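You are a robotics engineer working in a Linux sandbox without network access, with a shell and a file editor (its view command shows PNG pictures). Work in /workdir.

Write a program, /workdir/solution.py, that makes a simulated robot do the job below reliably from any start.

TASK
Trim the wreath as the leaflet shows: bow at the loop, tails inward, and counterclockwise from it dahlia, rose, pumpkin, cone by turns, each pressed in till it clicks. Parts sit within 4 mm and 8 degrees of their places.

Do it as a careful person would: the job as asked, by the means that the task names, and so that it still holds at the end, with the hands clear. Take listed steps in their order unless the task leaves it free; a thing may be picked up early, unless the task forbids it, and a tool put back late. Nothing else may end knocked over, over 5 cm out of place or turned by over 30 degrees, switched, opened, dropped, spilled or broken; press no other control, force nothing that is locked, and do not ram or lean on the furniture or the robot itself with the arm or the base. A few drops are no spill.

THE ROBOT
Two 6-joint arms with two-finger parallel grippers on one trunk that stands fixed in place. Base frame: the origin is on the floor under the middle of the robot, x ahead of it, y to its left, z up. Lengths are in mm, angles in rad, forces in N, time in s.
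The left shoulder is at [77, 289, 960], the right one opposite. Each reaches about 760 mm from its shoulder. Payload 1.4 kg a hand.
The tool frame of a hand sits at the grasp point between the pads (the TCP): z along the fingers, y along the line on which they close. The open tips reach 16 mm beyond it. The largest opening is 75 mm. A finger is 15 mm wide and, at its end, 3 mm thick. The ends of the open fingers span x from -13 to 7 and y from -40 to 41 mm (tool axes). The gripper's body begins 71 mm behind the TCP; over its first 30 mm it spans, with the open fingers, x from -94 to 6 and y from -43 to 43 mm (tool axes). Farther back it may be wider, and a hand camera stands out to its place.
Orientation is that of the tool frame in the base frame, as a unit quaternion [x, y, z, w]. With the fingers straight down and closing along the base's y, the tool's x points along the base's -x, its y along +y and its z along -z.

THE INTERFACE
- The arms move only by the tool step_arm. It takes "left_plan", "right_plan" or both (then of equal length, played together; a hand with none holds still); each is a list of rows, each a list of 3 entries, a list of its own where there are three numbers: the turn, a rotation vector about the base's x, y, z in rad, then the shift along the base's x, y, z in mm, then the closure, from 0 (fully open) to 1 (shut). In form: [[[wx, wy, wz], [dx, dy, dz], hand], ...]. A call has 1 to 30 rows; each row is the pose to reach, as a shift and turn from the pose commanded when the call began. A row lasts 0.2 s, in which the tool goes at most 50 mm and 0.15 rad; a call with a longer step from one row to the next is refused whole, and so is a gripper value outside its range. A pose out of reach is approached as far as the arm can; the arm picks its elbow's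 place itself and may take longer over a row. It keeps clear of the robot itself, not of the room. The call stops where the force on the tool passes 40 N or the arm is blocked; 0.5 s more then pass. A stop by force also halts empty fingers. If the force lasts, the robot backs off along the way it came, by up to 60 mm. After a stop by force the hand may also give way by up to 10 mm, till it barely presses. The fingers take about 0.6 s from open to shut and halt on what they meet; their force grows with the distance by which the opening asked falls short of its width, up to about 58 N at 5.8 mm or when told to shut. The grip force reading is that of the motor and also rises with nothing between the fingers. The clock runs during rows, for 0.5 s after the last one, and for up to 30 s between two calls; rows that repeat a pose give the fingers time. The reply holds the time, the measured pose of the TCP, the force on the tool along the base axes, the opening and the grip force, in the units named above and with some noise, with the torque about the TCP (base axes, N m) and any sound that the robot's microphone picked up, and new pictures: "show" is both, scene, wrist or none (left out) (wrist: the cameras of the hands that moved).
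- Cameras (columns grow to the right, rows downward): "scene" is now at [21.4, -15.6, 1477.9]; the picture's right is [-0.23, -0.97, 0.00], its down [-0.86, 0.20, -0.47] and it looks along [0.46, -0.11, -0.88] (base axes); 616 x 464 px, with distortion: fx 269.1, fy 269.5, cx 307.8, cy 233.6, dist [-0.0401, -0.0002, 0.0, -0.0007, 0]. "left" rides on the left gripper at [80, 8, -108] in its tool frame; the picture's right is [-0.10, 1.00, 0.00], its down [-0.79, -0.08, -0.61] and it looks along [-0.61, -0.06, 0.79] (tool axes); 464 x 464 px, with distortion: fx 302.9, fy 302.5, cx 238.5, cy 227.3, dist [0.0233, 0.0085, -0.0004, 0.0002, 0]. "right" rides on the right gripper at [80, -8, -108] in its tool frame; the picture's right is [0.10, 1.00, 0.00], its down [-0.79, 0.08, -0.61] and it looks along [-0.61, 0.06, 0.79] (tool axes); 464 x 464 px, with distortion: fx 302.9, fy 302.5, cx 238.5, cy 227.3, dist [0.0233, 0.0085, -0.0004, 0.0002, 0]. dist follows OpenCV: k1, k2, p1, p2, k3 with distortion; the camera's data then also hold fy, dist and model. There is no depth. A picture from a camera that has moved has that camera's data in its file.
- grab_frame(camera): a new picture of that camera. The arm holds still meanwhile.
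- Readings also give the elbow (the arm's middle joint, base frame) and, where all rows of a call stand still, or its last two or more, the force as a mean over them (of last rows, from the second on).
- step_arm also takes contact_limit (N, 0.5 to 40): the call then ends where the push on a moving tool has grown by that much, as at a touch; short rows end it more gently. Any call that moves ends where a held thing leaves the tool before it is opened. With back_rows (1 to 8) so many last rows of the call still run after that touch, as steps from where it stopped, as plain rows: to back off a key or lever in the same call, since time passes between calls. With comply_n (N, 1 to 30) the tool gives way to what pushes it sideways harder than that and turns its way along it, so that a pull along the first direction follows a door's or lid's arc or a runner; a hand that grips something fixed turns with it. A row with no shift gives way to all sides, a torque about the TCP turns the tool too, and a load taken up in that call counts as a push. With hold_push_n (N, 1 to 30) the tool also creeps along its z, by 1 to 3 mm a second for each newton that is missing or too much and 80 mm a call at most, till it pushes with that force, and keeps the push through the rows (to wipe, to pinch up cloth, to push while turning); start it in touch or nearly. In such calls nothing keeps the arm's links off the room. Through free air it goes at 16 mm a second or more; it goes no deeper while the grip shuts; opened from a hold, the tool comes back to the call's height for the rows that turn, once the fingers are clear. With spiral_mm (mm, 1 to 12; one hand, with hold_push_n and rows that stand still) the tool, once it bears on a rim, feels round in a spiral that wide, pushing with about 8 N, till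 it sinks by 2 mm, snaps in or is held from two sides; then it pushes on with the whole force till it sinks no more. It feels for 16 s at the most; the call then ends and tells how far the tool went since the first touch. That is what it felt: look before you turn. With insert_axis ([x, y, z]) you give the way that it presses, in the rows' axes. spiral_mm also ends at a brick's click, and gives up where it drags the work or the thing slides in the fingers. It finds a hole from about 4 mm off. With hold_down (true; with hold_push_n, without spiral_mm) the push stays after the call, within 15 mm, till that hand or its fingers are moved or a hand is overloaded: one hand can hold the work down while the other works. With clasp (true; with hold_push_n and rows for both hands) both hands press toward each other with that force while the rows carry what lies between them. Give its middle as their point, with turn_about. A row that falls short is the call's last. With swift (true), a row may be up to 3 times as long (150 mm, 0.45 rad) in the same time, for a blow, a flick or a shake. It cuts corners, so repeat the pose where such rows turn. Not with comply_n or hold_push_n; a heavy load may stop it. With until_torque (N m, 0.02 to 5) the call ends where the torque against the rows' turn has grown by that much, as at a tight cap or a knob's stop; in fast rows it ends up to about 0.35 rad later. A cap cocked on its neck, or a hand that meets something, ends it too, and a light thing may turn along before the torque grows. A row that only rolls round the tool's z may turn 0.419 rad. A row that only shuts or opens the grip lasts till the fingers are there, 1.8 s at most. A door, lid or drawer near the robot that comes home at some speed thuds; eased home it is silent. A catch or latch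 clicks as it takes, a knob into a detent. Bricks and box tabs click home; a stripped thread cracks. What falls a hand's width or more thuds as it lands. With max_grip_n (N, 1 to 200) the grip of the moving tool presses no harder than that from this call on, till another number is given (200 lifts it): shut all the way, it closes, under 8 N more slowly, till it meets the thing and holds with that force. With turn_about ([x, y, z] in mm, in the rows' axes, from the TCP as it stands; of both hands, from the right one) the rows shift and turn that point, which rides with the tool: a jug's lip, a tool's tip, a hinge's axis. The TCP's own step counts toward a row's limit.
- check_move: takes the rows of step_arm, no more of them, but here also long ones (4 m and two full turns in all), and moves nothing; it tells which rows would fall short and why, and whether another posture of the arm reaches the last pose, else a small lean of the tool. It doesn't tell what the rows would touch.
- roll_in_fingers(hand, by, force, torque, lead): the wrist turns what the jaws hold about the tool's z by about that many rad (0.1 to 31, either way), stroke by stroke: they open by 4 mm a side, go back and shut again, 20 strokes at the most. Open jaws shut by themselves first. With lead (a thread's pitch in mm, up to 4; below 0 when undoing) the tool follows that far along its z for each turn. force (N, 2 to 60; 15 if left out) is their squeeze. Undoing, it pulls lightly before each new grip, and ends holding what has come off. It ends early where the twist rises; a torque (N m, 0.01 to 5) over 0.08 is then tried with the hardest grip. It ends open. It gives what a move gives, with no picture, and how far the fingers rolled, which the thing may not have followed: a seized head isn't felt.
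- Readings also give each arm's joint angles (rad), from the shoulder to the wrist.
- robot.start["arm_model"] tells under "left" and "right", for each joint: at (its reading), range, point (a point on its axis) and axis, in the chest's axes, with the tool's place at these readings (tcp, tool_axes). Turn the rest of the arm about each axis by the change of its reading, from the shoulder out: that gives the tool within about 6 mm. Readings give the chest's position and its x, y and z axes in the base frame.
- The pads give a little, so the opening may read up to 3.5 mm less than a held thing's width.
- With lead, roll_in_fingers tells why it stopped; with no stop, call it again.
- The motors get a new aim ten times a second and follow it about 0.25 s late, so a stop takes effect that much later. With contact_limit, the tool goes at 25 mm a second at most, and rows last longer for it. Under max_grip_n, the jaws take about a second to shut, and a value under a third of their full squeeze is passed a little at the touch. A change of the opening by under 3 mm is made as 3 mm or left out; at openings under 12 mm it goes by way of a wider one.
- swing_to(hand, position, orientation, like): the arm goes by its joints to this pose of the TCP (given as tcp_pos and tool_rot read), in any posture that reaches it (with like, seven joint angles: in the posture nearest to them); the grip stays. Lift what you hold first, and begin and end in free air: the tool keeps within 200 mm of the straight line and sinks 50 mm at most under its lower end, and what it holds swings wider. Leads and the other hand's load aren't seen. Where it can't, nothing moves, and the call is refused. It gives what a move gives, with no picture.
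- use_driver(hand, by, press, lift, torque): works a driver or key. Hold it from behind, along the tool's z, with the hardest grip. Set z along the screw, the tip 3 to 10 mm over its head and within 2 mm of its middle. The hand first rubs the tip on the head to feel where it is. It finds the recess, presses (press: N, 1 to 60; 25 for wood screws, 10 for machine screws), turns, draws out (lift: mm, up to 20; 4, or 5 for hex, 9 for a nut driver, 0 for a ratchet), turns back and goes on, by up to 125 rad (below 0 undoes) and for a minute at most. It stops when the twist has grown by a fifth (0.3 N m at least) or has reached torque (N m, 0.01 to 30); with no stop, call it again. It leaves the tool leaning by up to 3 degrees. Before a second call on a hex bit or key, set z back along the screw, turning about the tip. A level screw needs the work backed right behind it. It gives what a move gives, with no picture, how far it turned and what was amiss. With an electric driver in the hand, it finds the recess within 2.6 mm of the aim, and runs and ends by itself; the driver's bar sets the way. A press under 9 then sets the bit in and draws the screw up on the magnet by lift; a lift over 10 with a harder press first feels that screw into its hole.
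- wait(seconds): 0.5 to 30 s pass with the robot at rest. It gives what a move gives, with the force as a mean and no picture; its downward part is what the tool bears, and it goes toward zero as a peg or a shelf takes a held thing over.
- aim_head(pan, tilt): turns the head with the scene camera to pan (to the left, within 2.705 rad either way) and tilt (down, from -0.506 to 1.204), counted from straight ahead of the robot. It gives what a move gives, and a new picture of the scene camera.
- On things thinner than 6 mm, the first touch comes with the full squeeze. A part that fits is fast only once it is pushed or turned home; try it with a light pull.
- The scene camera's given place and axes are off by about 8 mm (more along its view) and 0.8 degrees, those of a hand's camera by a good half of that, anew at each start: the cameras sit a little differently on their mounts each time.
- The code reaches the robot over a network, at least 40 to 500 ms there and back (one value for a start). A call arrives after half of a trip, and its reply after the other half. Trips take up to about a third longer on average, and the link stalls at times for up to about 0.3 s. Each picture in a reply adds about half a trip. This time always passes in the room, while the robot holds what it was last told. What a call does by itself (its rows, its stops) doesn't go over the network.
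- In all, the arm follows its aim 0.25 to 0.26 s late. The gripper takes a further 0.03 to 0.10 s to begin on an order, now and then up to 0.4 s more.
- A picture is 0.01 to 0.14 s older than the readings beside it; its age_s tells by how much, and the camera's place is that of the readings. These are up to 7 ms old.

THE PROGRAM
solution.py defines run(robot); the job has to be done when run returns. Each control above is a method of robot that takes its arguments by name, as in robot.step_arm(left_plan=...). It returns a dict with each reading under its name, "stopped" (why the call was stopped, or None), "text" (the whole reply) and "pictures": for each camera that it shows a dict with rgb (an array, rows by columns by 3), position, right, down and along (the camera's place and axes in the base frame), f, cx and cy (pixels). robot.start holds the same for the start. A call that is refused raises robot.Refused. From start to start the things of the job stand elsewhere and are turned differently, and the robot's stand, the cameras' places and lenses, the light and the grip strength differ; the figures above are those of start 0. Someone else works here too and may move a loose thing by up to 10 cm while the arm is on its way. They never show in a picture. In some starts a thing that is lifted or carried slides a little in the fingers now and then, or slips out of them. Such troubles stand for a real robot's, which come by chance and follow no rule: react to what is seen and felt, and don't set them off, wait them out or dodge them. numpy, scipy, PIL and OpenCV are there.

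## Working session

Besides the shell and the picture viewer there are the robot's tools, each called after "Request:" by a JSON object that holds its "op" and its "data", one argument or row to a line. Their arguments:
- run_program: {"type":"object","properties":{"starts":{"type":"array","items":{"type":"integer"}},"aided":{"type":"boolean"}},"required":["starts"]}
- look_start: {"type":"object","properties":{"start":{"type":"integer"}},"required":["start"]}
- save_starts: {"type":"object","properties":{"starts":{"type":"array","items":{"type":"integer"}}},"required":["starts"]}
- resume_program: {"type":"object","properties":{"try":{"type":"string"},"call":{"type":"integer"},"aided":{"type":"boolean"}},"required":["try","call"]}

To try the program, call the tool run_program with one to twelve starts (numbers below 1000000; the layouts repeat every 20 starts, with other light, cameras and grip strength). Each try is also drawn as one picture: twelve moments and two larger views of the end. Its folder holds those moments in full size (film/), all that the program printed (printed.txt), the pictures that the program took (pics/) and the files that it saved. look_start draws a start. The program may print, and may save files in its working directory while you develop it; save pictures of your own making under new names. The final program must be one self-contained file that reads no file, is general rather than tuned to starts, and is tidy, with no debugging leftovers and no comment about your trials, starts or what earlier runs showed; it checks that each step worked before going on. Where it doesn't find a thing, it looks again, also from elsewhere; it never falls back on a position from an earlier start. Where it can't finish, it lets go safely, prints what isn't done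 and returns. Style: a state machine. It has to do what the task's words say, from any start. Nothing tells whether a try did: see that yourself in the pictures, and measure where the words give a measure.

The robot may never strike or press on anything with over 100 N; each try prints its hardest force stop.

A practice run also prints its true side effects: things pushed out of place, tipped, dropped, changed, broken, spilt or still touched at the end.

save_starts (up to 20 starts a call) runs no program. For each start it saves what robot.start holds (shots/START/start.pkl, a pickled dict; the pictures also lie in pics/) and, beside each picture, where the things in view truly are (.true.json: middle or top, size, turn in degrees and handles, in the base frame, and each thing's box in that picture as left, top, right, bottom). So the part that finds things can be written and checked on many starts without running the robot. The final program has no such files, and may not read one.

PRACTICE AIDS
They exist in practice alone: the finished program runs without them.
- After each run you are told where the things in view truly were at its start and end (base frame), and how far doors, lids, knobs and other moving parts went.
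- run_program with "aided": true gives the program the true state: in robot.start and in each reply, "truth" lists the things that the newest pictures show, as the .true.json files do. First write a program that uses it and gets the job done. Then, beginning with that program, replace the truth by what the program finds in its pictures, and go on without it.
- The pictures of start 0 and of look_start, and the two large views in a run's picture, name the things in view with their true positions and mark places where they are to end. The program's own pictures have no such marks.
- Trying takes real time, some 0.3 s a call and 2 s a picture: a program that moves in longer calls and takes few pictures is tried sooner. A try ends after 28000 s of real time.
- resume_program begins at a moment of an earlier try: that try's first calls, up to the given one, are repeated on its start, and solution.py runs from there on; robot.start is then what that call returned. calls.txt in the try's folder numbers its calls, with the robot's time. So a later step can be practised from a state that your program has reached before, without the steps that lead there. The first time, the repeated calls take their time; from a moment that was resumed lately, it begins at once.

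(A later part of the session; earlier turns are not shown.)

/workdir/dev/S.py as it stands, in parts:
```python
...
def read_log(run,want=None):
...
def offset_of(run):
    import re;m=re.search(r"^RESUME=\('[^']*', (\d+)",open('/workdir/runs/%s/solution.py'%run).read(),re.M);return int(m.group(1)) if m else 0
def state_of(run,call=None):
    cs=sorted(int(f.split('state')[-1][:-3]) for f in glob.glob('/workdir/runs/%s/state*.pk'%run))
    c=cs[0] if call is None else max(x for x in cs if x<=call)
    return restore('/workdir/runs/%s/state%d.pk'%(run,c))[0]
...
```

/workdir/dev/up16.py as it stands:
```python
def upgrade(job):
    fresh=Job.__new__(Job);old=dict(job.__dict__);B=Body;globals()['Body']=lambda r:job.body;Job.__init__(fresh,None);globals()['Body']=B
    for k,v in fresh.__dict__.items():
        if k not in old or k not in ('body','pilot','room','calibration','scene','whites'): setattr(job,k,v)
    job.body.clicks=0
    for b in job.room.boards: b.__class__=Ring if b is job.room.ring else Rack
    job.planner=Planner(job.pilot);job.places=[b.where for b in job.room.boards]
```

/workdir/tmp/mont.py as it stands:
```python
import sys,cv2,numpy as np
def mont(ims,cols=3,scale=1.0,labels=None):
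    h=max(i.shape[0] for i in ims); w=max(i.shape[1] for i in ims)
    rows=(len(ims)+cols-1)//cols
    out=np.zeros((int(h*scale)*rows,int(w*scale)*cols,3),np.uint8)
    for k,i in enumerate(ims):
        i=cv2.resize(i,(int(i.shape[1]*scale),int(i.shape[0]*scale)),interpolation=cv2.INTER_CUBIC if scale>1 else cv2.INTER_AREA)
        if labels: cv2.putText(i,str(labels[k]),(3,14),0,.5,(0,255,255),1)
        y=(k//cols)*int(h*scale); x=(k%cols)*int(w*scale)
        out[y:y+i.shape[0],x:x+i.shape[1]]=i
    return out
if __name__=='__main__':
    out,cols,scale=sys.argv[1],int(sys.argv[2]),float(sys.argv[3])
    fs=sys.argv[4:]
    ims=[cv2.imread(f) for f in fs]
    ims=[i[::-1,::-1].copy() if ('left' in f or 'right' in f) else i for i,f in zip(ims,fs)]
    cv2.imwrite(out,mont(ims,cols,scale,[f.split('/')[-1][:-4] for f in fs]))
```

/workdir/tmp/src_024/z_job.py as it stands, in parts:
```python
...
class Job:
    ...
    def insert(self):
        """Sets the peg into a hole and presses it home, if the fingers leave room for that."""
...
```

```bash
cd /workdir && cat src/e_boards.py; cat tmp/h5.py; cat tmp/t1.py
```

```text
# ---------------------------------------------------------------- ring, racks and calibration

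RING_INNER, RING_OUTER = 94.0, 166.0
RACK_HALF = np.array([147.0, 67.0])
RACK_DEPTH = 12.0


@dataclass(eq=False)
class Board:
    """A flat wooden thing with a known pattern of holes; where is its x, y and yaw."""
    where: np.ndarray

    def pose(self, where=None):
        where = self.where if where is None else where
        return Pose(np.r_[where[:2], BOARD_Z], axis_turn(2, where[2]))

    def holes(self, where=None):
        return self.pose(where).place(lift(self.PATTERN, 0.0))


class Ring(Board):
    """The wreath: its loop lies on its x axis, and its holes count counterclockwise from there."""
    PATTERN = axis_turn(2, rad(np.r_[0, np.linspace(31, 329, 16)]))[:, :2, 0] * np.r_[130, [142, 118] * 8][:, None]

    @staticmethod
    def outline(xy):
        return np.abs(norm(xy) - (RING_INNER + RING_OUTER) / 2) - (RING_OUTER - RING_INNER) / 2


class Rack(Board):
    PATTERN = np.array(list(itertools.product([-120.0, -40.0, 40.0, 120.0], [-40.0, 40.0])))

    @staticmethod
    def outline(xy):
        return box_distance(xy, RACK_HALF)


def find_holes(rgb):
    """Pixels of small dark spots that have plain wood all round them."""
    image = blur(rgb.astype(np.float32), 0.7)
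    red = image[..., 0]
    dark = red < 0.6 * cv2.morphologyEx(red, cv2.MORPH_CLOSE, disc(15))
    count, labels, stats, _ = cv2.connectedComponentsWithStats(dark.astype(np.uint8))
    found = []
    for label in range(1, count):
        x, y, w, h, area = stats[label]
        if area < 4 or max(w, h) > 36 or min(x, y) < 4 or x + w > rgb.shape[1] - 4 or y + h > rgb.shape[0] - 4:
            continue
        window = np.s_[y - 4:y + h + 4, x - 4:x + w + 4]
        spot = (labels[window] == label).astype(np.uint8)
        r, g, b = image[window][cv2.dilate(spot, disc(4)) > cv2.dilate(spot, disc(2))].T
        level = np.median(r)
        wooden = np.mean((r > 1.25 * b) & (r > 1.06 * g) & (r < 1.8 * g))
        if wooden < 0.9 or np.percentile(r, 8) < 0.78 * level or red[window][spot > 0].min() > 0.55 * level:
            continue
        weight = np.clip((0.9 - red[window] / level) / 0.4, 0, 1) * cv2.dilate(spot, disc(1))
        rows, columns = np.mgrid[window]
        found.append(np.array([(weight * columns).sum(), (weight * rows).sum()]) / weight.sum())
    return np.array(found).reshape(-1, 2)


def pair_up(spots, expected, slopes):
    """Pairs spots with expected pixels that may be off together, by slopes @ unit noise.

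    Returns the evidence over the best rival pairing, the spots' and the pixels' indices.
    """
    count = len(expected)
    flat = slopes.reshape(2 * count, -1)
    start = flat @ flat.T + np.diag(0.35 ** 2 + 0.03 ** 2 * (flat ** 2).sum(1))

    def evidence(mean, cover):
        blocks = cover.reshape(count, 2, count, 2)[np.arange(count), :, np.arange(count)] + 1e-6 * np.eye(2)
        miss = spots[:, None] - mean.reshape(-1, 2)
        square = np.einsum("sni,nij,snj->sn", miss, np.linalg.inv(blocks), miss)
        return np.where(square < 16, 10.0 - 0.5 * np.log(np.linalg.det(blocks)) - square / 2, -np.inf)

    found = {frozenset(): 0.0}
    for seed in map(tuple, np.argwhere(evidence(expected, start) > -6)):
        if any(seed in pairs for pairs in found):
            continue
        mean, cover, pairs, total = expected.ravel(), start, [], 0.0
        gains, pair = evidence(mean, cover), seed
        while not pairs or gains[pair] > 0:
            total += gains[pair]
            pairs.append(pair)
            rows = slice(2 * pair[1], 2 * pair[1] + 2)
            gain = cover[:, rows] @ np.linalg.inv(cover[rows, rows])
            mean, cover = mean + gain @ (spots[pair[0]] - mean[rows]), cover - gain @ cover[rows]
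            gains = evidence(mean, cover)
            gains[[spot for spot, _ in pairs]] = gains[:, [hole for _, hole in pairs]] = -np.inf
            pair = np.unravel_index(gains.argmax(), gains.shape)
        found[frozenset(pairs)] = total
    best = max(found, key=found.get)
    rival = max(total for pairs, total in found.items() if not pairs & best)
    return (found[best] - rival, *np.array(sorted(best), int).reshape(-1, 2).T)


class Calibration:
    """Fits the errors of both arms and the boards' places to the holes and fingertips seen."""
    WOBBLE = rad([0.06, 0.06, 0.06, 0.09, 0.12, 0.09])
    BOARD_SPREAD = [9.0, 9.0, rad(1.5)]

    def __init__(self, models, boards):
        self.models = models
        self.boards = boards
        size = len(ArmModel.PRIOR)
        self.slots = {hand: np.arange(size) + size * i for i, hand in enumerate(HANDS)}
        self.board_slots = 2 * size + np.arange(3 * len(boards))
        self.mean = self._state()
        self.prior = self.doubt = np.diag(np.r_[ArmModel.SPREAD, ArmModel.SPREAD, self.BOARD_SPREAD * len(boards)] ** 2)
        self.sightings = []

    def _state(self):
        return np.concatenate([self.models[hand].errors for hand in HANDS] + [board.where for board in self.boards])

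    def holes(self, nudge=0.0):
        places = (self._state()[self.board_slots] + nudge).reshape(-1, 3)
        return np.concatenate([board.holes(where) for board, where in zip(self.boards, places)])

    def _expect(self, view, fingertips=False):
        """Pixels of all holes (or the fingertips), and their slopes by the state and by this pose's wobble."""
        model = self.models[view.camera]
        steps = model.SPREAD * 1e-3
        errors = model.errors + np.vstack([np.zeros(len(steps)), np.diag(steps)])
        cameras = model.mount(errors) if fingertips else model.tool(view.q, errors) @ model.mount(errors)
        seen = view.pixels(cameras.local(FINGERTIPS if fingertips else self.holes()))
        slopes = np.zeros(seen.shape[1:] + self.mean.shape)
        slopes[..., self.slots[view.camera]] = np.moveaxis(seen[1:] - seen[0], 0, -1) / steps
        if not fingertips:
            for slot, nudge in zip(self.board_slots, 1e-4 * np.eye(len(self.board_slots))):
                slopes[..., slot] = (view.pixels(cameras[0].local(self.holes(nudge))) - seen[0]) / 1e-4
        return seen[0], slopes, slopes[..., self.slots[view.camera][:6]] * self.WOBBLE

    def match(self, view, needed):
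        """The indices of the holes that a hand's picture surely shows, and their pixels."""
        spots = find_holes(view.rgb)
        expected, slopes, wobble = self._expect(view)
        near = np.flatnonzero(view.inside(expected, -60))
        if len(spots) and len(near):
            spread = np.concatenate([slopes @ np.linalg.cholesky(self.doubt), 1.5 * wobble], -1)
            evidence, mine, theirs = pair_up(spots, expected[near], 1.3 * spread[near])
            if evidence > needed:
                return near[theirs], spots[mine]
        return np.zeros(0, int), np.zeros((0, 2))

    def add(self, view, needed=12.0):
        """Takes in a hand's picture and gives it the best pose; tells which holes it showed."""
        indices, pixels = self.match(view, needed)
        if len(indices):
            self.sightings.append((view, indices, pixels, False))
            self.solve()
        model, q = self.models[view.camera], view.q
        if len(indices):
            expected, _, wobble = self._expect(view)
            wobble = 2.0 * wobble[indices].reshape(-1, 6)
            miss = (pixels - expected[indices]).ravel()
            q = q + 2.0 * self.WOBBLE * np.linalg.solve(wobble.T @ wobble + 0.3 ** 2 * np.eye(6), wobble.T @ miss)
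        view.pose = model.tool(q) @ model.mount()
        return indices

    def add_fingertips(self, views):
        pixels = find_fingertips(views, self.models[views[0].camera].mount())
        if pixels is not None:
            self.sightings.append((views[0], [0, 1], pixels, True))
            self.solve()
        return pixels is not None

    def solve(self):
        for step in range(2):
            normal = np.linalg.inv(self.prior)
            pull = normal @ (self.mean - self._state())
            for view, indices, pixels, fingertips in self.sightings:
                expected, slopes, wobble = (a[indices].reshape(2 * len(indices), -1) for a in self._expect(view, fingertips))
                noise = (0.7 if fingertips else 0.3) ** 2 * np.eye(len(wobble)) + wobble @ wobble.T
                white = np.linalg.inv(np.linalg.cholesky(noise))
                miss, slopes = white @ (pixels.ravel() - expected[:, 0]), white @ slopes
                trust = 1 / (1 + (miss / 4) ** 2) if step else np.ones(len(miss))
                normal += slopes.T @ (slopes * trust[:, None])
                pull += slopes.T @ (miss * trust)
            self.doubt = np.linalg.inv(normal)
            state = self._state() + self.doubt @ pull
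            for hand in HANDS:
                self.models[hand].errors = state[self.slots[hand]]
            for board, where in zip(self.boards, state[self.board_slots].reshape(-1, 3)):
                board.where = where

    def digest(self):
        """Folds the pictures so far into the prior; the boards may creep a little from here on."""
        self.doubt[self.board_slots, self.board_slots] += np.array([0.4, 0.4, rad(0.15)] * len(self.boards)) ** 2
        self.mean, self.prior, self.sightings = self._state(), self.doubt, []

    def relocate(self, board, where, doubt):
        """A board may have been moved and is now about there."""
        self.digest()
        slots = self.board_slots.reshape(-1, 3)[self.boards.index(board)]
        self.doubt[slots, slots] += np.square([doubt, doubt, doubt / RING_OUTER])
        board.where = self.mean[slots] = where


FINGERTIPS = np.array([[4.7, -38.7, 16.0], [4.7, 38.7, 16.0]])


def find_fingertips(views, mount):
    """Pixels of the open fingers' ends, from pictures in which only the background changes."""
    image = blur(np.max([view.rgb.max(2) for view in views], 0).astype(np.float32), 0.6)
    found = []
    for tip in FINGERTIPS:
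        near, root = views[0].pixels(mount.local([tip, tip + [0.0, 3.0 * np.sign(tip[1]), -20.0]]))
        along = unit(near - root)
        steps = np.arange(-28.0, 28.0, 0.25)
        grid = near + steps[:, None, None] * along + steps[None, :, None] * [along[1], -along[0]]
        patch = sample(image, grid)
        dark = (patch < np.percentile(patch, [3, 50]).mean()).astype(np.uint8)
        _, labels = cv2.connectedComponents(dark)
        finger = labels == np.bincount(labels[0][dark[0] > 0], minlength=1).argmax()
        end = np.flatnonzero(finger.any(1)).max()
        if not dark[0].any() or end > len(steps) - 8:
            return None
        found.append(grid[max(end - 8, 0):end + 1][finger[max(end - 8, 0):end + 1]].mean(0))
    span, expected = np.diff(found, axis=0)[0], np.diff(views[0].pixels(mount.local(FINGERTIPS)), axis=0)[0]
    return np.array(found) if norm(span - expected) < 0.09 * norm(expected) else None
import sys;sys.path.insert(0,'/workdir/dev')
from S import *
for run in sys.argv[1:]:
    L=read_log(run,[]);o=offset_of(run);last=None;out=[]
    for i,(n,k,r) in enumerate(L):
        t=[t for t in r.get('truth') or [] if 'ring' in t['name']]
        if not t: continue
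        p=np.r_[t[0]['centre'],t[0]['yaw']]
        if last is not None and np.abs(p-last).max()>=1: out.append('%d:%s'%(i+o,(p-last).astype(int).tolist()))
        last=p
    print(run,' '.join(out).replace(', ',','))
import sys;sys.path.insert(0,'dev')
from S import *
run,a,b,kind,x,y=sys.argv[1],int(sys.argv[2]),int(sys.argv[3]),sys.argv[4],float(sys.argv[5]),float(sys.argv[6])
L=read_log(run,[]);o=offset_of(run);last=None
for i in range(a,b):
    t=[(t['centre'],t['tilt'],t['yaw']) for t in L[i-o][2].get('truth') or [] if kind in t['name'] and norm(np.array(t['centre'][:2])-[x,y])<130]
    if t!=last: print(i,t)
    last=t
```

```bash
cd /workdir && python3 tmp/h5.py 024_start{0,2,4,5,6,7,9,11,16,17}; cat > tmp/r1.py <<'E'
import sys,glob,re;sys.path.insert(0,'/workdir/dev')
from S import *
# ring estimate against truth at each 'choose'
for run in sys.argv[1:]:
    L=read_log(run,[]);o=offset_of(run);out=[];first=None
    for n in sorted(int(re.findall(r'state(\d+)',f)[0]) for f in glob.glob('/workdir/runs/%s/state*.pk'%run)):
        job,st=state_of(run,n)
        if st!='choose': continue
        t=None
        for i in range(n-o,-1,-1):
            T=[t for t in L[i][2].get('truth') or [] if 'ring' in t['name']]
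            if T: t=T[0];break
        w=job.room.ring.where;a=np.radians(t['yaw']+90)
        mid=w[:2]+21*np.array([np.cos(w[2]),np.sin(w[2])])
        d=np.r_[mid-t['centre'][:2],np.degrees(w[2])-(t['yaw']+90)]
        if first is None: first=d
        out.append('%d:%s'%(n,np.round(d-first).astype(int).tolist()))
    print(run,np.round(first,1),' '.join(out).replace(', ',','))
E
python3 tmp/r1.py 024_start{0,9,16,6}; grep -n 'def state_of' -A8 dev/S.py; sed -n 1,200p src/f_room.py
```

```text
024_start0 135:[-1,0,0,0] 225:[1,1,0,0] 403:[0,-1,0,0] 482:[-1,0,0,0] 483:[-1,0,0,-1] 603:[-1,-1,0,0] 604:[-2,-2,0,1] 648:[0,0,0,1] 699:[0,0,0,-1] 775:[0,0,0,1] 776:[0,0,0,-1] 994:[0,-1,0,0] 1021:[0,1,0,0] 1022:[-7,6,6,0] 1023:[2,-3,-2,-1] 1024:[0,1,-4,0] 1025:[0,-1,0,0] 1051:[-8,12,8,0] 1052:[-24,23,45,-3] 1053:[-28,-129,30,-29] 1054:[-7,0,-2,-1] 1057:[3,9,-8,-3] 1058:[0,3,-2,1] 1061:[7,9,-2,6] 1062:[0,0,0,-1] 1065:[-2,7,-2,3] 1066:[-2,-1,0,0] 1069:[5,-23,6,-3] 1071:[-24,31,10,-9] 1072:[4,-8,-15,3] 1073:[-3,2,-1,1] 1074:[188,324,-51,77] 1203:[1,0,0,0] 1204:[-7,-2,1,2] 1206:[0,0,-1,0] 1207:[1,0,0,0] 1230:[0,-1,0,0] 1231:[1,0,0,0] 1232:[-7,-3,0,3] 1234:[1,0,0,-1] 1260:[1,0,0,0] 1261:[-7,2,1,1] 1262:[1,-2,0,0] 1264:[0,0,-1,0] 1282:[1,0,0,0] 1283:[0,-1,0,0] 1286:[-3,1,1,0] 1325:[1,0,0,1] 1520:[-5,5,3,-6] 1521:[-8,6,0,-9] 1522:[-12,22,0,-16] 1524:[0,0,0,1] 1542:[0,-1,3,0] 1543:[0,-2,9,0] 1544:[0,-1,3,0] 1546:[0,3,-15,0] 1877:[1,1,0,-1]
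024_start2 117:[0,0,0,1] 118:[0,0,0,-1] 154:[0,0,0,1] 201:[1,1,0,-1] 260:[-1,0,0,0] 300:[0,1,0,0] 389:[-1,0,0,0] 432:[-1,0,0,0] 478:[0,-1,0,0] 479:[1,0,0,1] 524:[0,1,0,0] 606:[-1,-1,0,-1] 645:[0,0,0,1] 806:[0,0,0,-1] 867:[0,1,0,0] 869:[-1,-1,0,1] 931:[0,0,0,-1]
024_start4 146:[1,0,0,0] 204:[-1,0,0,0] 378:[0,1,0,0] 379:[0,-1,0,0] 418:[0,1,0,0] 420:[-1,1,0,0] 421:[2,-1,0,0] 499:[0,1,0,0] 631:[-1,0,0,0] 633:[-1,1,0,0] 634:[0,0,0,1] 759:[-1,-1,0,-1] 925:[-1,0,0,0] 926:[1,0,0,0] 973:[-1,1,0,0] 1031:[0,-1,0,0]
024_start5 138:[-1,0,0,0] 226:[-2,-2,0,0] 228:[-1,0,0,0] 531:[-1,-1,0,0] 604:[-1,-1,0,1] 608:[0,0,0,-1] 735:[0,-1,0,1] 738:[1,0,0,0] 929:[-1,0,0,0]
024_start6 390:[-1,0,0,0] 555:[0,1,0,1] 556:[-2,1,0,0] 557:[-1,0,0,1] 710:[-2,-3,0,1] 807:[-2,-1,0,0] 865:[0,1,0,1] 952:[0,0,0,-1] 957:[0,1,0,0] 993:[0,-1,0,0]
024_start7 147:[0,-1,0,0] 191:[-1,0,0,0] 226:[1,0,0,0] 227:[0,-1,0,1] 261:[-1,-1,0,-1] 262:[-1,0,0,0] 515:[0,0,0,1] 516:[-1,0,0,0] 517:[0,1,0,0] 566:[0,-1,0,0] 646:[-1,0,0,-1] 684:[-1,-1,0,1] 843:[-1,0,0,-1] 846:[1,-1,0,1] 884:[0,1,0,0] 886:[0,-1,0,0]
024_start9 100:[1,1,0,0] 101:[1,0,0,0] 103:[-1,0,0,0] 692:[-1,0,0,0] 727:[-1,0,0,0] 795:[-1,0,0,0] 936:[0,-1,0,0] 1021:[-1,1,0,0]
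024_start11 217:[-1,0,0,0] 218:[-1,0,0,0] 274:[1,0,0,0] 555:[-1,-1,0,0] 695:[-1,-3,0,0] 697:[0,-1,0,0] 698:[-1,0,0,0] 740:[0,0,0,1] 741:[-2,1,0,0] 743:[0,1,0,0] 881:[-1,0,0,0]
024_start16 206:[-2,-2,0,1] 209:[-1,0,0,0] 643:[-1,0,0,1] 729:[0,-1,0,0] 914:[-7,-2,1,-2] 915:[5,3,-1,1] 978:[-1,-1,0,1] 1021:[-1,0,0,0] 1084:[-2,-2,0,-1] 1086:[-2,-1,0,0] 1355:[-1,0,0,-1]
024_start17 237:[-1,-1,0,0] 279:[-1,0,0,0] 367:[0,1,0,0] 368:[-3,1,0,1] 419:[0,1,0,0] 423:[-1,0,0,0] 548:[0,0,0,1] 551:[0,0,0,-1] 589:[-1,-1,0,0] 651:[1,0,0,0] 695:[0,1,0,0] 794:[0,-1,0,0] 848:[-3,2,0,1]
27:def state_of(run,call=None):
28-    cs=sorted(int(f.split('state')[-1][:-3]) for f in glob.glob('/workdir/runs/%s/state*.pk'%run))
29-    c=cs[0] if call is None else max(x for x in cs if x<=call)
30-    return restore('/workdir/runs/%s/state%d.pk'%(run,c))[0]
31-def log_views(L,models):
32-    play={h:0. for h in HANDS};prev=L[0][2];out=[]
33-    for i,(n,k,r) in enumerate(L):
34-        r={**prev,'pictures':{},**r}
35-        for h in HANDS:
# ---------------------------------------------------------------- the table, from the head's picture

CELL = 2.0
GRID_X, GRID_Y = np.arange(120.0, 1000.0, CELL), np.arange(-760.0, 760.0, CELL)
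GRID = np.stack(np.meshgrid(GRID_X, GRID_Y, indexing="ij"), -1)
BLOCK_HALF = np.array([28.0, 28.0, 13.0])
LEAFLET_WIDTH, LEAFLET_RISE = 420.0, np.array([148.0, 0.0, 265.0])


def lift(xy, z):
    xy = np.asarray(xy, float)
    return np.concatenate([xy, np.full(xy.shape[:-1] + (1,), z)], -1)


def from_above(view, image, z):
    return sample(image, view.project(lift(GRID, z)))


def at_grid(plan, xy):
    return sample(plan, (xy[..., ::-1] - [GRID_Y[0], GRID_X[0]]) / CELL)


def peak(plan):
    index = np.unravel_index(plan.argmax(), plan.shape)
    return GRID[index], plan[index]


def box_distance(local, half):
    beyond = np.abs(local) - half
    return norm(np.maximum(beyond, 0)) + np.minimum(beyond.max(-1), 0)


def in_plan(where, xy):
    """Points of the table's plane in the axes of a thing at (x, y, yaw)."""
    return (xy - where[:2]) @ axis_turn(2, where[2])[:2, :2]


def stencil_fit(plan, outline, size):
    """For every cell, how well a shape there is filled and has an empty border."""
    distance = outline(square_grid(size, CELL))
    body, border = distance < -3, (distance > 5) & (distance < 17)
    return cv2.filter2D(plan.astype(np.float32), -1, body / body.sum() - border / border.sum(),
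                        borderType=cv2.BORDER_CONSTANT)


def square_grid(half, step):
    steps = np.arange(-half, half + step / 2, step)
    return np.stack(np.meshgrid(steps, steps, indexing="ij"), -1)


def fit_dots(dots, sort, centre, yaws):
    """The board of this sort, near a centre, whose holes cover most dark dots."""
    shifts = centre + square_grid(12.0, 1.5).reshape(-1, 2)
    patterns = sort.PATTERN @ np.swapaxes(axis_turn(2, yaws)[:, :2, :2], 1, 2)
    scores = at_grid(dots, shifts[:, None, None] + patterns).mean(-1)
    shift, yaw = np.unravel_index(scores.argmax(), scores.shape)
    return sort(np.r_[shifts[shift], yaws[yaw]])


def traced(board, where, before, after):
    """The place in a later picture of a board that stood there in an earlier one."""
    def patch(view, xy):
        return sample(blur(np.log(np.float32(view.rgb) + 10), 0.8), view.project(lift(where[:2] + xy, BOARD_Z)))
    near, shifts = square_grid(200.0, 4.0), square_grid(120.0, 4.0)
    scene, best = patch(after, square_grid(320.0, 4.0)), (np.inf, where)
    for yaw in rad(np.arange(-40.0, 40.1, 2.0)):
        mask = np.float32(board.outline(near @ axis_turn(2, where[2] + yaw)[:2, :2]) < 10)
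        misfit = cv2.matchTemplate(scene, patch(before, near @ axis_turn(2, yaw)[:2, :2]), cv2.TM_SQDIFF, mask=mask)
        if misfit.min() / mask.sum() < best[0]:
            best = (misfit.min() / mask.sum(), where + np.r_[shifts.reshape(-1, 2)[misfit.argmin()], yaw])
    return best[1]


def find_leaflet(view, ring):
    """The middle of the leaflet's foot and its yaw, from the four edges of the slanted sheet."""
    light = np.log(blur(view.rgb.astype(np.float32).mean(2), 0.7) + 5)
    along, across = np.linspace(0.03, 0.97, 16)[:, None], np.array([0.0, LEAFLET_WIDTH, 0.0])
    edges = [((along - 0.5) * across, -unit(LEAFLET_RISE)), ((along - 0.5) * across + LEAFLET_RISE, unit(LEAFLET_RISE)),
             (along * LEAFLET_RISE + across / 2, unit(across)), (along * LEAFLET_RISE - across / 2, -unit(across))]
    feet = ring.where[:2] + np.array(list(itertools.product(np.arange(170.0, 380, 5), np.arange(-220.0, 220, 5))))
    best = (-np.inf, None)
    for yaw in rad(np.arange(-22.0, 22.1, 2)):
        sheets = Pose(lift(feet, TABLE_Z), axis_turn(2, yaw))
        steps = [sample(light, view.project(sheets.place(points - 5 * out)))
                 - sample(light, view.project(sheets.place(points + 5 * out))) for points, out in edges]
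        scores = np.clip(np.concatenate(steps, 1), -0.2, 0.2).mean(1)
        if scores.max() > best[0]:
            best = (scores.max(), np.r_[feet[scores.argmax()], yaw])
    return best[1]


def strongest_step(profile, places, allowed):
    change = np.convolve(profile, np.r_[np.ones(6), -np.ones(6)], "same")
    return places[np.where(allowed, change, -np.inf).argmax()]


@dataclass
class Room:
    """The fixed things; block and leaflet are (x, y, yaw), wall is a y and front an x."""
    ring: Ring
    racks: list
    block: np.ndarray
    leaflet: np.ndarray
    wall: float
    front: float

    @property
    def boards(self):
        return [self.ring, *self.racks]

    @property
    def left(self):
        """How far to the left the job's things may lie."""
        return max([rack.where[1] for rack in self.racks] + [self.ring.where[1] + 260]) + 215


def find_room(view):
    """Finds the ring, the racks and the table's bounds; None if no ring is in the picture."""
    top = from_above(view, view.rgb, BOARD_Z).astype(np.float32) + 1
    middle = (np.abs(GRID[..., 0] - 560) < 240) & (np.abs(GRID[..., 1]) < 400)
    plain = top.max(2) < 1.3 * top.min(2)
    top /= np.median(top[middle & plain], 0) if (middle & plain).any() else top.mean()
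    red, green, blue = np.moveaxis(top, 2, 0)
    centre, fit = peak(stencil_fit(blue < 0.8 * np.maximum(red, green), Ring.outline, 186))
    if fit < 0.6:
        return None
    dots = np.clip(1 - red / cv2.morphologyEx(red, cv2.MORPH_CLOSE, disc(4)), 0, 0.5)
    wood = (blue < 0.75 * red) & (green > 0.66 * red) & (green < 0.92 * red) & (red > 0.55)
    dots = blur(dots * (blur(wood.astype(np.float32), 2.0) > 0.45), 0.8)
    ring = fit_dots(dots, Ring, centre, rad(np.arange(-180.0, 180)))
    wood &= norm(GRID - ring.where[:2]) > RING_OUTER + 8
    racks = []
    for side in HANDS.values():
        fits = stencil_fit(wood, Rack.outline, 166)
        centre, fit = peak(fits * (np.abs(side * (GRID[..., 1] - ring.where[1]) - 300) < 140))
        if fit > 0.45:
            racks.append(fit_dots(dots, Rack, centre, rad(np.arange(-8.0, 8.1))))
            wood &= Rack.outline(in_plan(racks[-1].where, GRID)) > 14
    right = min([rack.where[1] - RACK_HALF[1] for rack in racks] + [ring.where[1] - RING_OUTER])
    low = np.log(from_above(view, view.rgb, TABLE_Z).astype(np.float32) + 1)
    beside = low[np.abs(GRID_X - ring.where[0] - 100) < 220]
    warmth = np.percentile(beside[..., 0] - beside[..., 2], 20, 0)
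    wall = strongest_step(warmth, GRID_Y, np.abs(GRID_Y - right + 190) < 110)
    before = low[:, np.abs(GRID_Y - ring.where[1]) < 330]
    front = strongest_step(np.median(before[..., 2], 1), GRID_X,
                           (GRID_X > GRID_X[8]) & (GRID_X < ring.where[0] - RING_OUTER - 5))
    wood &= (GRID[..., 0] > front + 15) & (GRID[..., 1] > wall) & (GRID[..., 1] < right)
    block, _ = peak(stencil_fit(wood, lambda xy: box_distance(xy, BLOCK_HALF[:2]), 46) * (GRID[..., 1] < right - 30))
    return Room(ring, racks, np.r_[block, 0.0], find_leaflet(view, ring), wall, front)Traceback (most recent call last):
  File "/workdir/tmp/r1.py", line 7, in <module>
    job,st=state_of(run,n)
    ^^^^^^
TypeError: cannot unpack non-iterable Job object
```

```bash
cd /workdir && cat tmp/show.py; sed -n 1,26p dev/S.py; sed -n 36,80p dev/S.py; python3 - <<'E'
import sys;sys.path.insert(0,'/workdir/dev')
from S import *
L=read_log('024_start0',[1000])
for i in range(995,1003):
    print(i,L[i][0],list((L[i][2].get('pictures') or {}).keys()))
E
```

```text
import sys;sys.path.insert(0,'/workdir/dev')
from S import *
o=offset_of(sys.argv[1]);cs=[int(c)-o for c in sys.argv[4:]];L=read_log(sys.argv[1],cs);cols=int(sys.argv[2]);sc=float(sys.argv[3]);ims=[];lab=[]
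for c in cs:
    for cam,p in L[c][2]['pictures'].items():
        if L[c][0]=='grab_frame' and cam!=L[c][1]['camera']: continue
        im=up(View(cam,p));ims.append((255*np.clip(im/215,0,1)**.8).astype(np.uint8));lab.append('%d %s'%(c+o,cam[0]))
cv2.imwrite('/workdir/tmp/m.png',mont(ims,cols,sc,lab))
import sys,glob,pickle,time,os
sys.path.insert(0,'/workdir/tmp')
for _f in sorted(glob.glob('/workdir/src/*.py'))+['/workdir/dev/tail.py']: exec(compile(open(_f).read(),_f,'exec'))
np.set_printoptions(precision=2,suppress=True,linewidth=170)
from mont import mont
class _Q:
    n=0;clock=0;truth=None
    def say(s,*a): print(*a)
LOG=_Q()
def read_pose(r,h): return Pose(np.array(r[h+'_tcp_pos'],float),Rotation.from_quat(r[h+'_tool_rot']).as_matrix())
def models_of(start): return {h:ArmModel(h,read_pose(start,h).inverse()@given_pose(start['pictures'][h])) for h in HANDS}
def true_ring(start):
    t=[t for t in start['truth'] if 'ring' in t['name']][0];a=rad(t['yaw']+90)
    return Ring(np.array([t['centre'][0]-21*np.cos(a),t['centre'][1]-21*np.sin(a),a]))
def read_log(run,want=None):
    "list of (name,args,reply); pictures decoded for the calls in want (all if None). Index = call number less the resume offset"
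    L=[];f=open('/workdir/runs/%s/log.pk'%run,'rb')
    while True:
        try: n,k,r=pickle.load(f)
        except Exception: return L
        if want is None or len(L) in want:
            for p in r['pictures'].values(): p['rgb']=cv2.imdecode(p['rgb'],1)
        else: r['pictures']={}
        L.append((n,k,r))
def offset_of(run):
    import re;m=re.search(r"^RESUME=\('[^']*', (\d+)",open('/workdir/runs/%s/solution.py'%run).read(),re.M);return int(m.group(1)) if m else 0
            dq=inverse(h,read_pose(r,h))[0]-inverse(h,read_pose(prev,h))[0];play[h]=np.clip(play[h]+dq,-ArmModel.BASE_PLAY,ArmModel.BASE_PLAY)
        prev=r
        for c,p in r.get('pictures',{}).items():
            if n=='grab_frame' and c!=k['camera']:continue
            v=View(c,p);v.call=i;v.r=r;v.qs={h:inverse(h,read_pose(r,h))-np.eye(6)[0]*play[h] for h in HANDS}
            if c in HANDS:
                v.q=inverse(c,v.pose@models[c].given_mount.inverse());v.q[0]-=play[c];v.opening=r[c+'_width']
            out.append(v)
    return out
def repose(v,models):
    if v.camera in HANDS: m=models[v.camera];v.tool=m.tool(v.q);v.pose=v.tool@m.mount()
def up(v): return (v.rgb[::-1,::-1,::-1] if v.camera!='scene' else v.rgb[...,::-1]).copy()
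def true_things(L):
    T=[]
    for n,k,r in L:
        for t in r.get('truth') or []:
            if ('pick' in t['name'] or 'bow' in t['name']) and not any(u['name']==t['name'] and norm(np.array(u['centre'])-t['centre'])<10 for u in T): T.append(t)
    return T
_logs={}
def load_fit(path):
    kind,S,a,k,fit,score,truth=restore(path);run=path.split('runs/')[1].split('/')[0]
    if run not in _logs:
        _logs.clear();f=open('/workdir/runs/%s/log.pk'%run,'rb');_logs[run]=[]
        try:
            while True: _logs[run].append(pickle.load(f)[2]['pictures'])
        except Exception: pass
    sights=[]
    for v,aa,kk in S: v.rgb=cv2.imdecode(_logs[run][v.call][v.camera]['rgb'],1);sights.append(Sight(v,*aa,**kk))
    return kind,sights,a,k,fit,score,truth
def tiles(ims,labels,width=1800,out='/workdir/tmp/m.png'):
    rows=[[]];w=0
    for im,l in zip(ims,labels):
        im=im.copy();cv2.putText(im,l,(2,12),0,.42,(0,255,255),1,cv2.LINE_AA);im[:,-2:]=255;im[-1:]=255
        if w+im.shape[1]>width: rows.append([]);w=0
        rows[-1].append(im);w+=im.shape[1]
    rows=[np.hstack(r) for r in rows];W=max(r.shape[1] for r in rows)
    cv2.imwrite(out,np.vstack([np.pad(r,((0,0),(0,W-r.shape[1]),(0,0))) for r in rows]))
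exec(open('/workdir/dev/up16.py').read(),globals());upgrade16=upgrade;del upgrade
995 step_arm []
996 step_arm []
997 step_arm []
998 step_arm []
999 step_arm []
1000 grab_frame ['scene']
1001 step_arm []
1002 wait []
```

```bash
cd /workdir && cat src/l_plans.py
```

```text
# ---------------------------------------------------------------- choosing grips, seats and passes

ROUNDABOUT = rad(np.arange(0, 360, 10))
PASS_COST = 1.0
PASS_Z = 905.0
FINGER_END = np.array([5.0, 0.0, 16.0])


@dataclass
class Grips:
    """Ways to grip a kind of part: the tool's poses in the part's frame and the widths that the fingers read.

    Grips of a family differ only by a turn about the stem of a round part. Only the firm ones can press it in.
    """
    tools: Pose
    widths: np.ndarray
    families: np.ndarray
    firm: np.ndarray
    costs: np.ndarray

    def held(self, kind, index):
        return Part(kind, self.tools[index].inverse())


@functools.cache
def grips_of(kind):
    if kind.round:
        holds = [(kind.waist * UP, ROUNDABOUT, kind.width, max(5.0, 38.0 - kind.waist), True, 0.0),
                 (13.5 * UP, ROUNDABOUT, 15.0, 11.0, False, 0.3)]
    else:
        holds = [(kind.waist * UP, rad([90, 270]), kind.width, 9.0, True, 0.0),
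                 (13.5 * UP, ROUNDABOUT[::3], 15.0, 11.0, False, 0.3),
                 ([-41.0, 0.0, 23.7], rad([0, 180]), 53.0, 9.0, True, 0.3),
                 ([0.0, 35.0, 32.0], rad([90, 270]), 37.0, 8.0, False, 0.3),
                 ([0.0, -35.0, 32.0], rad([90, 270]), 37.0, 8.0, False, 0.3)]
    columns = []
    for number, (point, yaws, width, depth, firm, cost) in enumerate(holds):
        yaw, lean = grid_of(yaws, np.arange(-180, 180, 5))
        rot = leaning(yaw, rad(lean))
        tools = Pose(point - depth * rot[..., 2], rot)
        centres, radii = hand_spheres(width + 8)
        clear = (kind.distance(tools.place(centres)) - radii).min(1) > 0
        family = 1000 * number + lean + (0 if kind.round else 10000 * yaw)
        columns.append([np.broadcast_to(column, clear.shape + np.shape(column)[1:])[clear]
                        for column in (tools.pos, rot, width, family, firm, cost)])
    pos, rot, widths, families, firm, costs = map(np.concatenate, zip(*columns))
    return Grips(Pose(pos, rot), widths, np.unique(families, return_inverse=True)[1], firm, costs)


def way_up(tools):
    """The steepest direction in which open fingers slide off what lies between them."""
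    closing = tools.rot[..., 1]
    return unit(UP - closing[..., 2:] * closing)


def lifted(tools, opening, load=None):
    """These poses, raised till the hand is in the free air."""
    centres, radii = hand_spheres(opening, load)
    rise = np.maximum(CLUTTER_Z + 14 - (tools.place(centres)[..., 2] - radii).min(-1), 0)
    direction = way_up(tools) if load is None else UP
    return tools.shifted(direction * (rise / direction[..., 2])[..., None])


def backed(tools, distance):
    return tools.shifted(-distance * tools.rot[..., 2])


def tightness(gap):
    return np.exp(-np.maximum(gap, -30) / 3.0)


@dataclass
class Grasp:
    """A planned pose of a hand, how far it opens there and how it then holds the part."""
    hand: str
    tool: Pose
    opening: float
    width: float
    held: Part
    cost: float


class Planner:
    """Rates poses of the hands among the things on the table; a lower cost is better."""

    def __init__(self, pilot):
        self.pilot, self.body, self.room = pilot, pilot.body, pilot.room
        self.filled = set()
        self.loose = []

    def placed(self):
        return [seated(self.room.ring, hole) for hole in sorted(self.filled)]

    def free_holes(self, kind):
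        return [hole for hole, due in enumerate(HOLE_KINDS) if due is kind and hole not in self.filled]

    def hole_of(self, part):
        """The hole in which a loose part stands as it should, or None."""
        for hole in self.free_holes(part.kind):
            seat = seated(self.room.ring, hole)
            askew = angle_between(part.axis, UP) if part.kind.round else part.pose.gap(seat.pose)[1]
            if norm((part.middle - seat.middle) * [1, 1, 0.5]) < 4.5 and askew < rad(10 if part.kind.round else 6):
                return hole
        return None

    def sockets(self):
        free = np.delete(self.room.ring.holes(), sorted(self.filled), 0)
        return np.vstack([free] + [rack.holes() for rack in self.room.racks])

    def pose_costs(self, hand, tools, openings, rise=100.0):
        """For a hand that comes down to these poses and rises from them."""
        costs, openings = np.full(len(tools.pos), np.inf), np.broadcast_to(openings, len(tools.pos))
        good = np.flatnonzero((tools.rot[:, 2, 2] < -0.4) & (np.abs(tools.rot[:, 2, 1]) < 0.55))
        good = good[joint_room(self.body.models[hand].joints(tools[good])) > 0]
        for some in np.array_split(good, 1 + len(good) // (8 * BATCH)):
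            kept, values = self._reached_costs(hand, tools[some], openings[some], rise)
            costs[some[kept]] = values
        return costs

    def _reached_costs(self, hand, tools, openings, rise):
        """The indices of the poses that are clear of all fixed things, and their costs."""
        model, good, costs = self.body.models[hand], np.arange(len(openings)), np.zeros(len(openings))
        for height in (rise, 0.0):
            q = model.joints(tools[good].shifted(height * way_up(tools[good])))
            centres, radii = arm_spheres(model, q, openings[good])
            fixed = np.minimum(room_distance(self.room, centres), np.inf if height else table_distance(self.room, centres))
            fixed = np.minimum((fixed - radii).min(1), own_arm_gap(hand, q, centres, radii))
            costs[good] = np.maximum(costs[good], tightness(fixed) + stretch(q))
            good, centres = (values[(fixed > -1) & (joint_room(q) > 0)] for values in (good, centres))
        swept = centres[:, None] + way_up(tools[good])[:, None, None] * np.array([0.0, 12.0, 26.0])[:, None, None]
        placed, loose = ((parts_distance(parts, swept) - radii).min((1, 2)) for parts in (self.placed(), self.loose))
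        return good, costs[good] + tightness(placed) + tightness(0.6 * loose + 2)

    def seat_costs(self, hand, hole, tools, widths):
        """For setting a part into a hole; a lean of about 30 degrees shows the peg and presses well."""
        ring = self.room.ring
        nearness = norm(ring.holes()[:, :2] - arm_base(OTHER[hand])[:2]) - norm(ring.holes()[:, :2] - arm_base(hand)[:2])
        better_left = 0.002 * (nearness[self.free_holes(HOLE_KINDS[hole])].max() - nearness[hole])
        lean = np.arctan2(-tools.rot[:, 2, 0], -tools.rot[:, 2, 2])
        cramped = np.minimum(tightness(self.finger_room(tools, widths) - 1), 0.5)
        awkward = (lean - rad(28)) ** 2 + 1.5 * soft(-lean - rad(12), rad(20))
        return self.pose_costs(hand, tools.shifted(5 * UP), widths + 8, 92.0) + min(better_left, 0.5) + awkward + cramped

    @staticmethod
    def finger_room(tools, widths):
        """How far the fingertips stay above the ring."""
        lowest = -6 * np.abs(tools.rot[..., 2, 0]) - (widths / 2 + 2.5) * np.abs(tools.rot[..., 2, 1]) + 16 * tools.rot[..., 2, 2]
        return tools.pos[..., 2] + lowest - BOARD_Z

    def grip_costs(self, hand, kind):
        """For each grip, the cost of setting a part that this hand holds so into the best of its holes."""
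        grips = grips_of(kind)
        best = np.full(grips.families.max() + 1, np.inf)
        for hole in self.free_holes(kind):
            tools = seated(self.room.ring, hole).pose @ grips.tools[grips.firm]
            np.minimum.at(best, grips.families[grips.firm], self.seat_costs(hand, hole, tools, grips.widths[grips.firm]))
        return best[grips.families] + grips.costs

    def best_seat(self, hand, held):
        """The cost, the hole and the part's axes there for what a hand holds."""
        options = []
        for hole in self.free_holes(held.kind):
            seat = seated(self.room.ring, hole).pose
            yaws = rad(np.arange(0, 360, 4) if held.kind.round else np.linspace(-3, 3, 5))
            rots = seat.rot @ axis_turn(2, yaws)
            tools = Pose(seat.pos, rots) @ held.pose.inverse()
            costs = self.seat_costs(hand, hole, tools, self.body.width(hand)) + (0 if held.kind.round else 200 * yaws ** 2)
            options.append((costs.min(), hole, rots[costs.argmin()]))
        return min(options, key=lambda option: option[0])

    def best_press(self, crown, opening):
        """The hand and its pose for pressing with the fingertips on the top of a part."""
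        swing, lean = grid_of(rad(np.arange(-180, 180, 15)), rad(np.arange(0, 61, 5)))
        tools = Pose(crown - apply(leaning(swing, lean), FINGER_END), leaning(swing, lean))
        costs = {hand: self.pose_costs(hand, tools, opening, 60.0) + (lean / rad(45)) ** 2 for hand in HANDS}
        hand = min(HANDS, key=lambda hand: costs[hand].min())
        return hand, tools[costs[hand].argmin()]

    def best_grasp(self, hand, part, shunned=()):
        """How a hand best takes a part from the table; a lying one may be met askew."""
        kind, grips = part.kind, grips_of(part.kind)
        upright = kind.round and angle_between(part.axis, UP) < rad(20)
        if kind.round and not upright:
            part = Part(kind, Pose(part.pose.pos, frame(part.axis, np.cross(UP, part.axis))))
        passed = PASS_COST + min(self.grip_costs(OTHER[hand], kind).min(), PASS_COST + 0.5)
        onward = np.minimum(self.grip_costs(hand, kind), passed + grips.costs)
        skews, rolls, shorts = (([0], [0], [0.0]) if upright else (range(-90, 91, 15), [0], [0.0, 3.5, 8.0]) if kind.round
                                else (range(-15, 16, 15), range(-45, 46, 15), [0.0]))
        downward = (part.pose @ grips.tools).rot[:, 2, 2] < -0.1
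        index, skew, roll, margin, short = grid_of(np.flatnonzero(downward & (grips.firm | (not upright))),
                                                   rad(skews), rad(rolls), [11.0, 20.0], shorts)
        least = onward[index] + (skew ** 2 + roll ** 2) / rad(35) ** 2 + short / 12 + (short / 8) ** 4
        least[~grips.firm[index] & (short > 5)] = np.inf
        best = Grasp(hand, part.pose, FULL_OPENING, kind.width, part, np.inf)
        for some in np.array_split(np.argsort(least), 1 + len(least) // (30 * BATCH)):
            if least[some[0]] >= best.cost:
                break
            tools, widths = part.pose @ grips.tools[index[some]], grips.widths[index[some]]
            rot = axis_turn(2, skew[some]) @ tools.rot @ axis_turn(0, roll[some])
            tools = backed(Pose(backed(tools, -6.0).pos, rot), (6.0 + short - 14 * np.abs(np.sin(roll)))[some, None])
            openings = np.minimum(widths + margin[some], FULL_OPENING)
            costs = least[some] + self.pose_costs(hand, tools, openings)
            good = np.flatnonzero(costs < best.cost)
            centres, radii = hand_spheres(openings[good])
            costs[good] += tightness((part.distance(tools[good].place(centres)) - radii).min(1))
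            for tool in shunned:
                costs[good] += np.exp(-(tools.gap(tool)[1] / 0.3) ** 2)[good] * (tools.gap(tool)[0] < 20)[good]
            i = costs.argmin()
            if costs[i] < best.cost:
                best = Grasp(hand, tools[i], openings[i], widths[i], part.on(tools[i].inverse()), costs[i])
        return best

    def best_pass(self, giver, held):
        """The best pass of a part to the other hand, for that hand to set it in or to pass it back; or None."""
        taker, grips, width = OTHER[giver], grips_of(held.kind), self.body.width(giver)
        options = list(itertools.islice(self.passes(giver, held, width, self.grip_costs(taker, held.kind)), 1))
        back, facing = self.grip_costs(giver, held.kind), grips.tools.rot[:, :, 2]
        alike = facing @ (-UP if held.kind.round else facing[back.argmin()])
        for option in itertools.islice(self.passes(giver, held, width, grips.costs + np.maximum(alike + 0.3, 0)), 6):
            if any(other[1].cost < PASS_COST + back.min() + 0.9 for other in options):
                break
            grasp = option[1]
            second = next(self.passes(taker, grasp.held, grasp.width, back), None)
            grasp.cost += PASS_COST + (second[1].cost if second else 3.0)
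            options.append(option)
        return min(options, key=lambda option: option[1].cost, default=None)

    def passes(self, giver, held, width, costs):
        """Passes above the ring into different grips of these costs, the best first: the giver's pose and the grasp."""
        taker, grips = OTHER[giver], grips_of(held.kind)
        index = np.flatnonzero(costs < 4)[::2 if held.kind.round else 1]
        tools, gaps = held.pose @ grips.tools, np.full(len(costs), np.inf)
        for mine, my_back, theirs, their_back in ((0, 0, 14, 0), (12, 0, 0, 0), (0, 0, 14, 12), (12, 12, 0, 0),
                                                  (0, 0, 14, 30), (12, 30, 0, 0)):
            centres, radii = hand_spheres(grips.widths[index] + theirs)
            centres = (backed(tools[index], their_back).place(centres) + my_back * UP).astype(np.float32)
            gaps[index] = np.minimum(gaps[index], sphere_gaps(centres, radii, *map(np.float32, hand_spheres(width + mine))))
            index = index[gaps[index] > 3.5]
        costs = costs + tightness(gaps - 3)
        middle = lift(self.room.ring.where[:2], PASS_Z)
        swing, lean, roll, nearer = grid_of(rad(np.arange(-50, 51, 25)), rad(np.arange(10, 111, 20)),
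                                            rad(np.arange(-120, 121, 24)), [0.0, 60.0])
        givers = Pose(middle - np.outer(nearer, [1.0, 0.0, -0.4]), leaning(outward(giver, middle) + swing, lean, roll))
        givers = givers[joint_room(self.body.models[giver].joints(backed(givers, 55))) > 0.05]
        q = self.body.models[giver].joints(givers)
        good = (joint_room(q) > 0.05) & (self.pilot.air(giver, q, mind_other=False) > 5)
        which, index = grid_of(np.flatnonzero(good), index[np.argsort(costs[index])[:120]])
        takers = givers[which] @ tools[index]
        taken, before = (self.body.models[taker].joints(backed(takers, distance)) for distance in (0, 55))
        costs = costs[index] + stretch(q[which]) + np.maximum(stretch(taken), stretch(before))
        costs[np.minimum(joint_room(taken), joint_room(before)) < 0] = np.inf
        for attempt in range(600 if len(costs) else 0):
            i = costs.argmin()
            if np.isfinite(costs[i]) and all(self._arms_clear(giver, q[which[i]], each[i]) for each in (taken, before)):
                width = grips.widths[index[i]]
                yield givers[which[i]], Grasp(taker, takers[i], width + 14, width, grips.held(held.kind, index[i]), costs[i])
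                costs[tools.gap(tools[index[i]])[1][index] < 0.4] = np.inf
            costs[i] = np.inf

    def _arms_clear(self, giver, q, taken):
        """Whether the taker is in the free air and each arm's links are clear of the other arm."""
        taker = OTHER[giver]
        return (self.pilot.air(taker, taken, mind_other=False) > 5
                and sphere_gaps(*link_spheres(giver, q), *self.pilot.spheres(taker, taken)) > 8
                and sphere_gaps(*link_spheres(taker, taken), *self.pilot.spheres(giver, q)) > 8)
```

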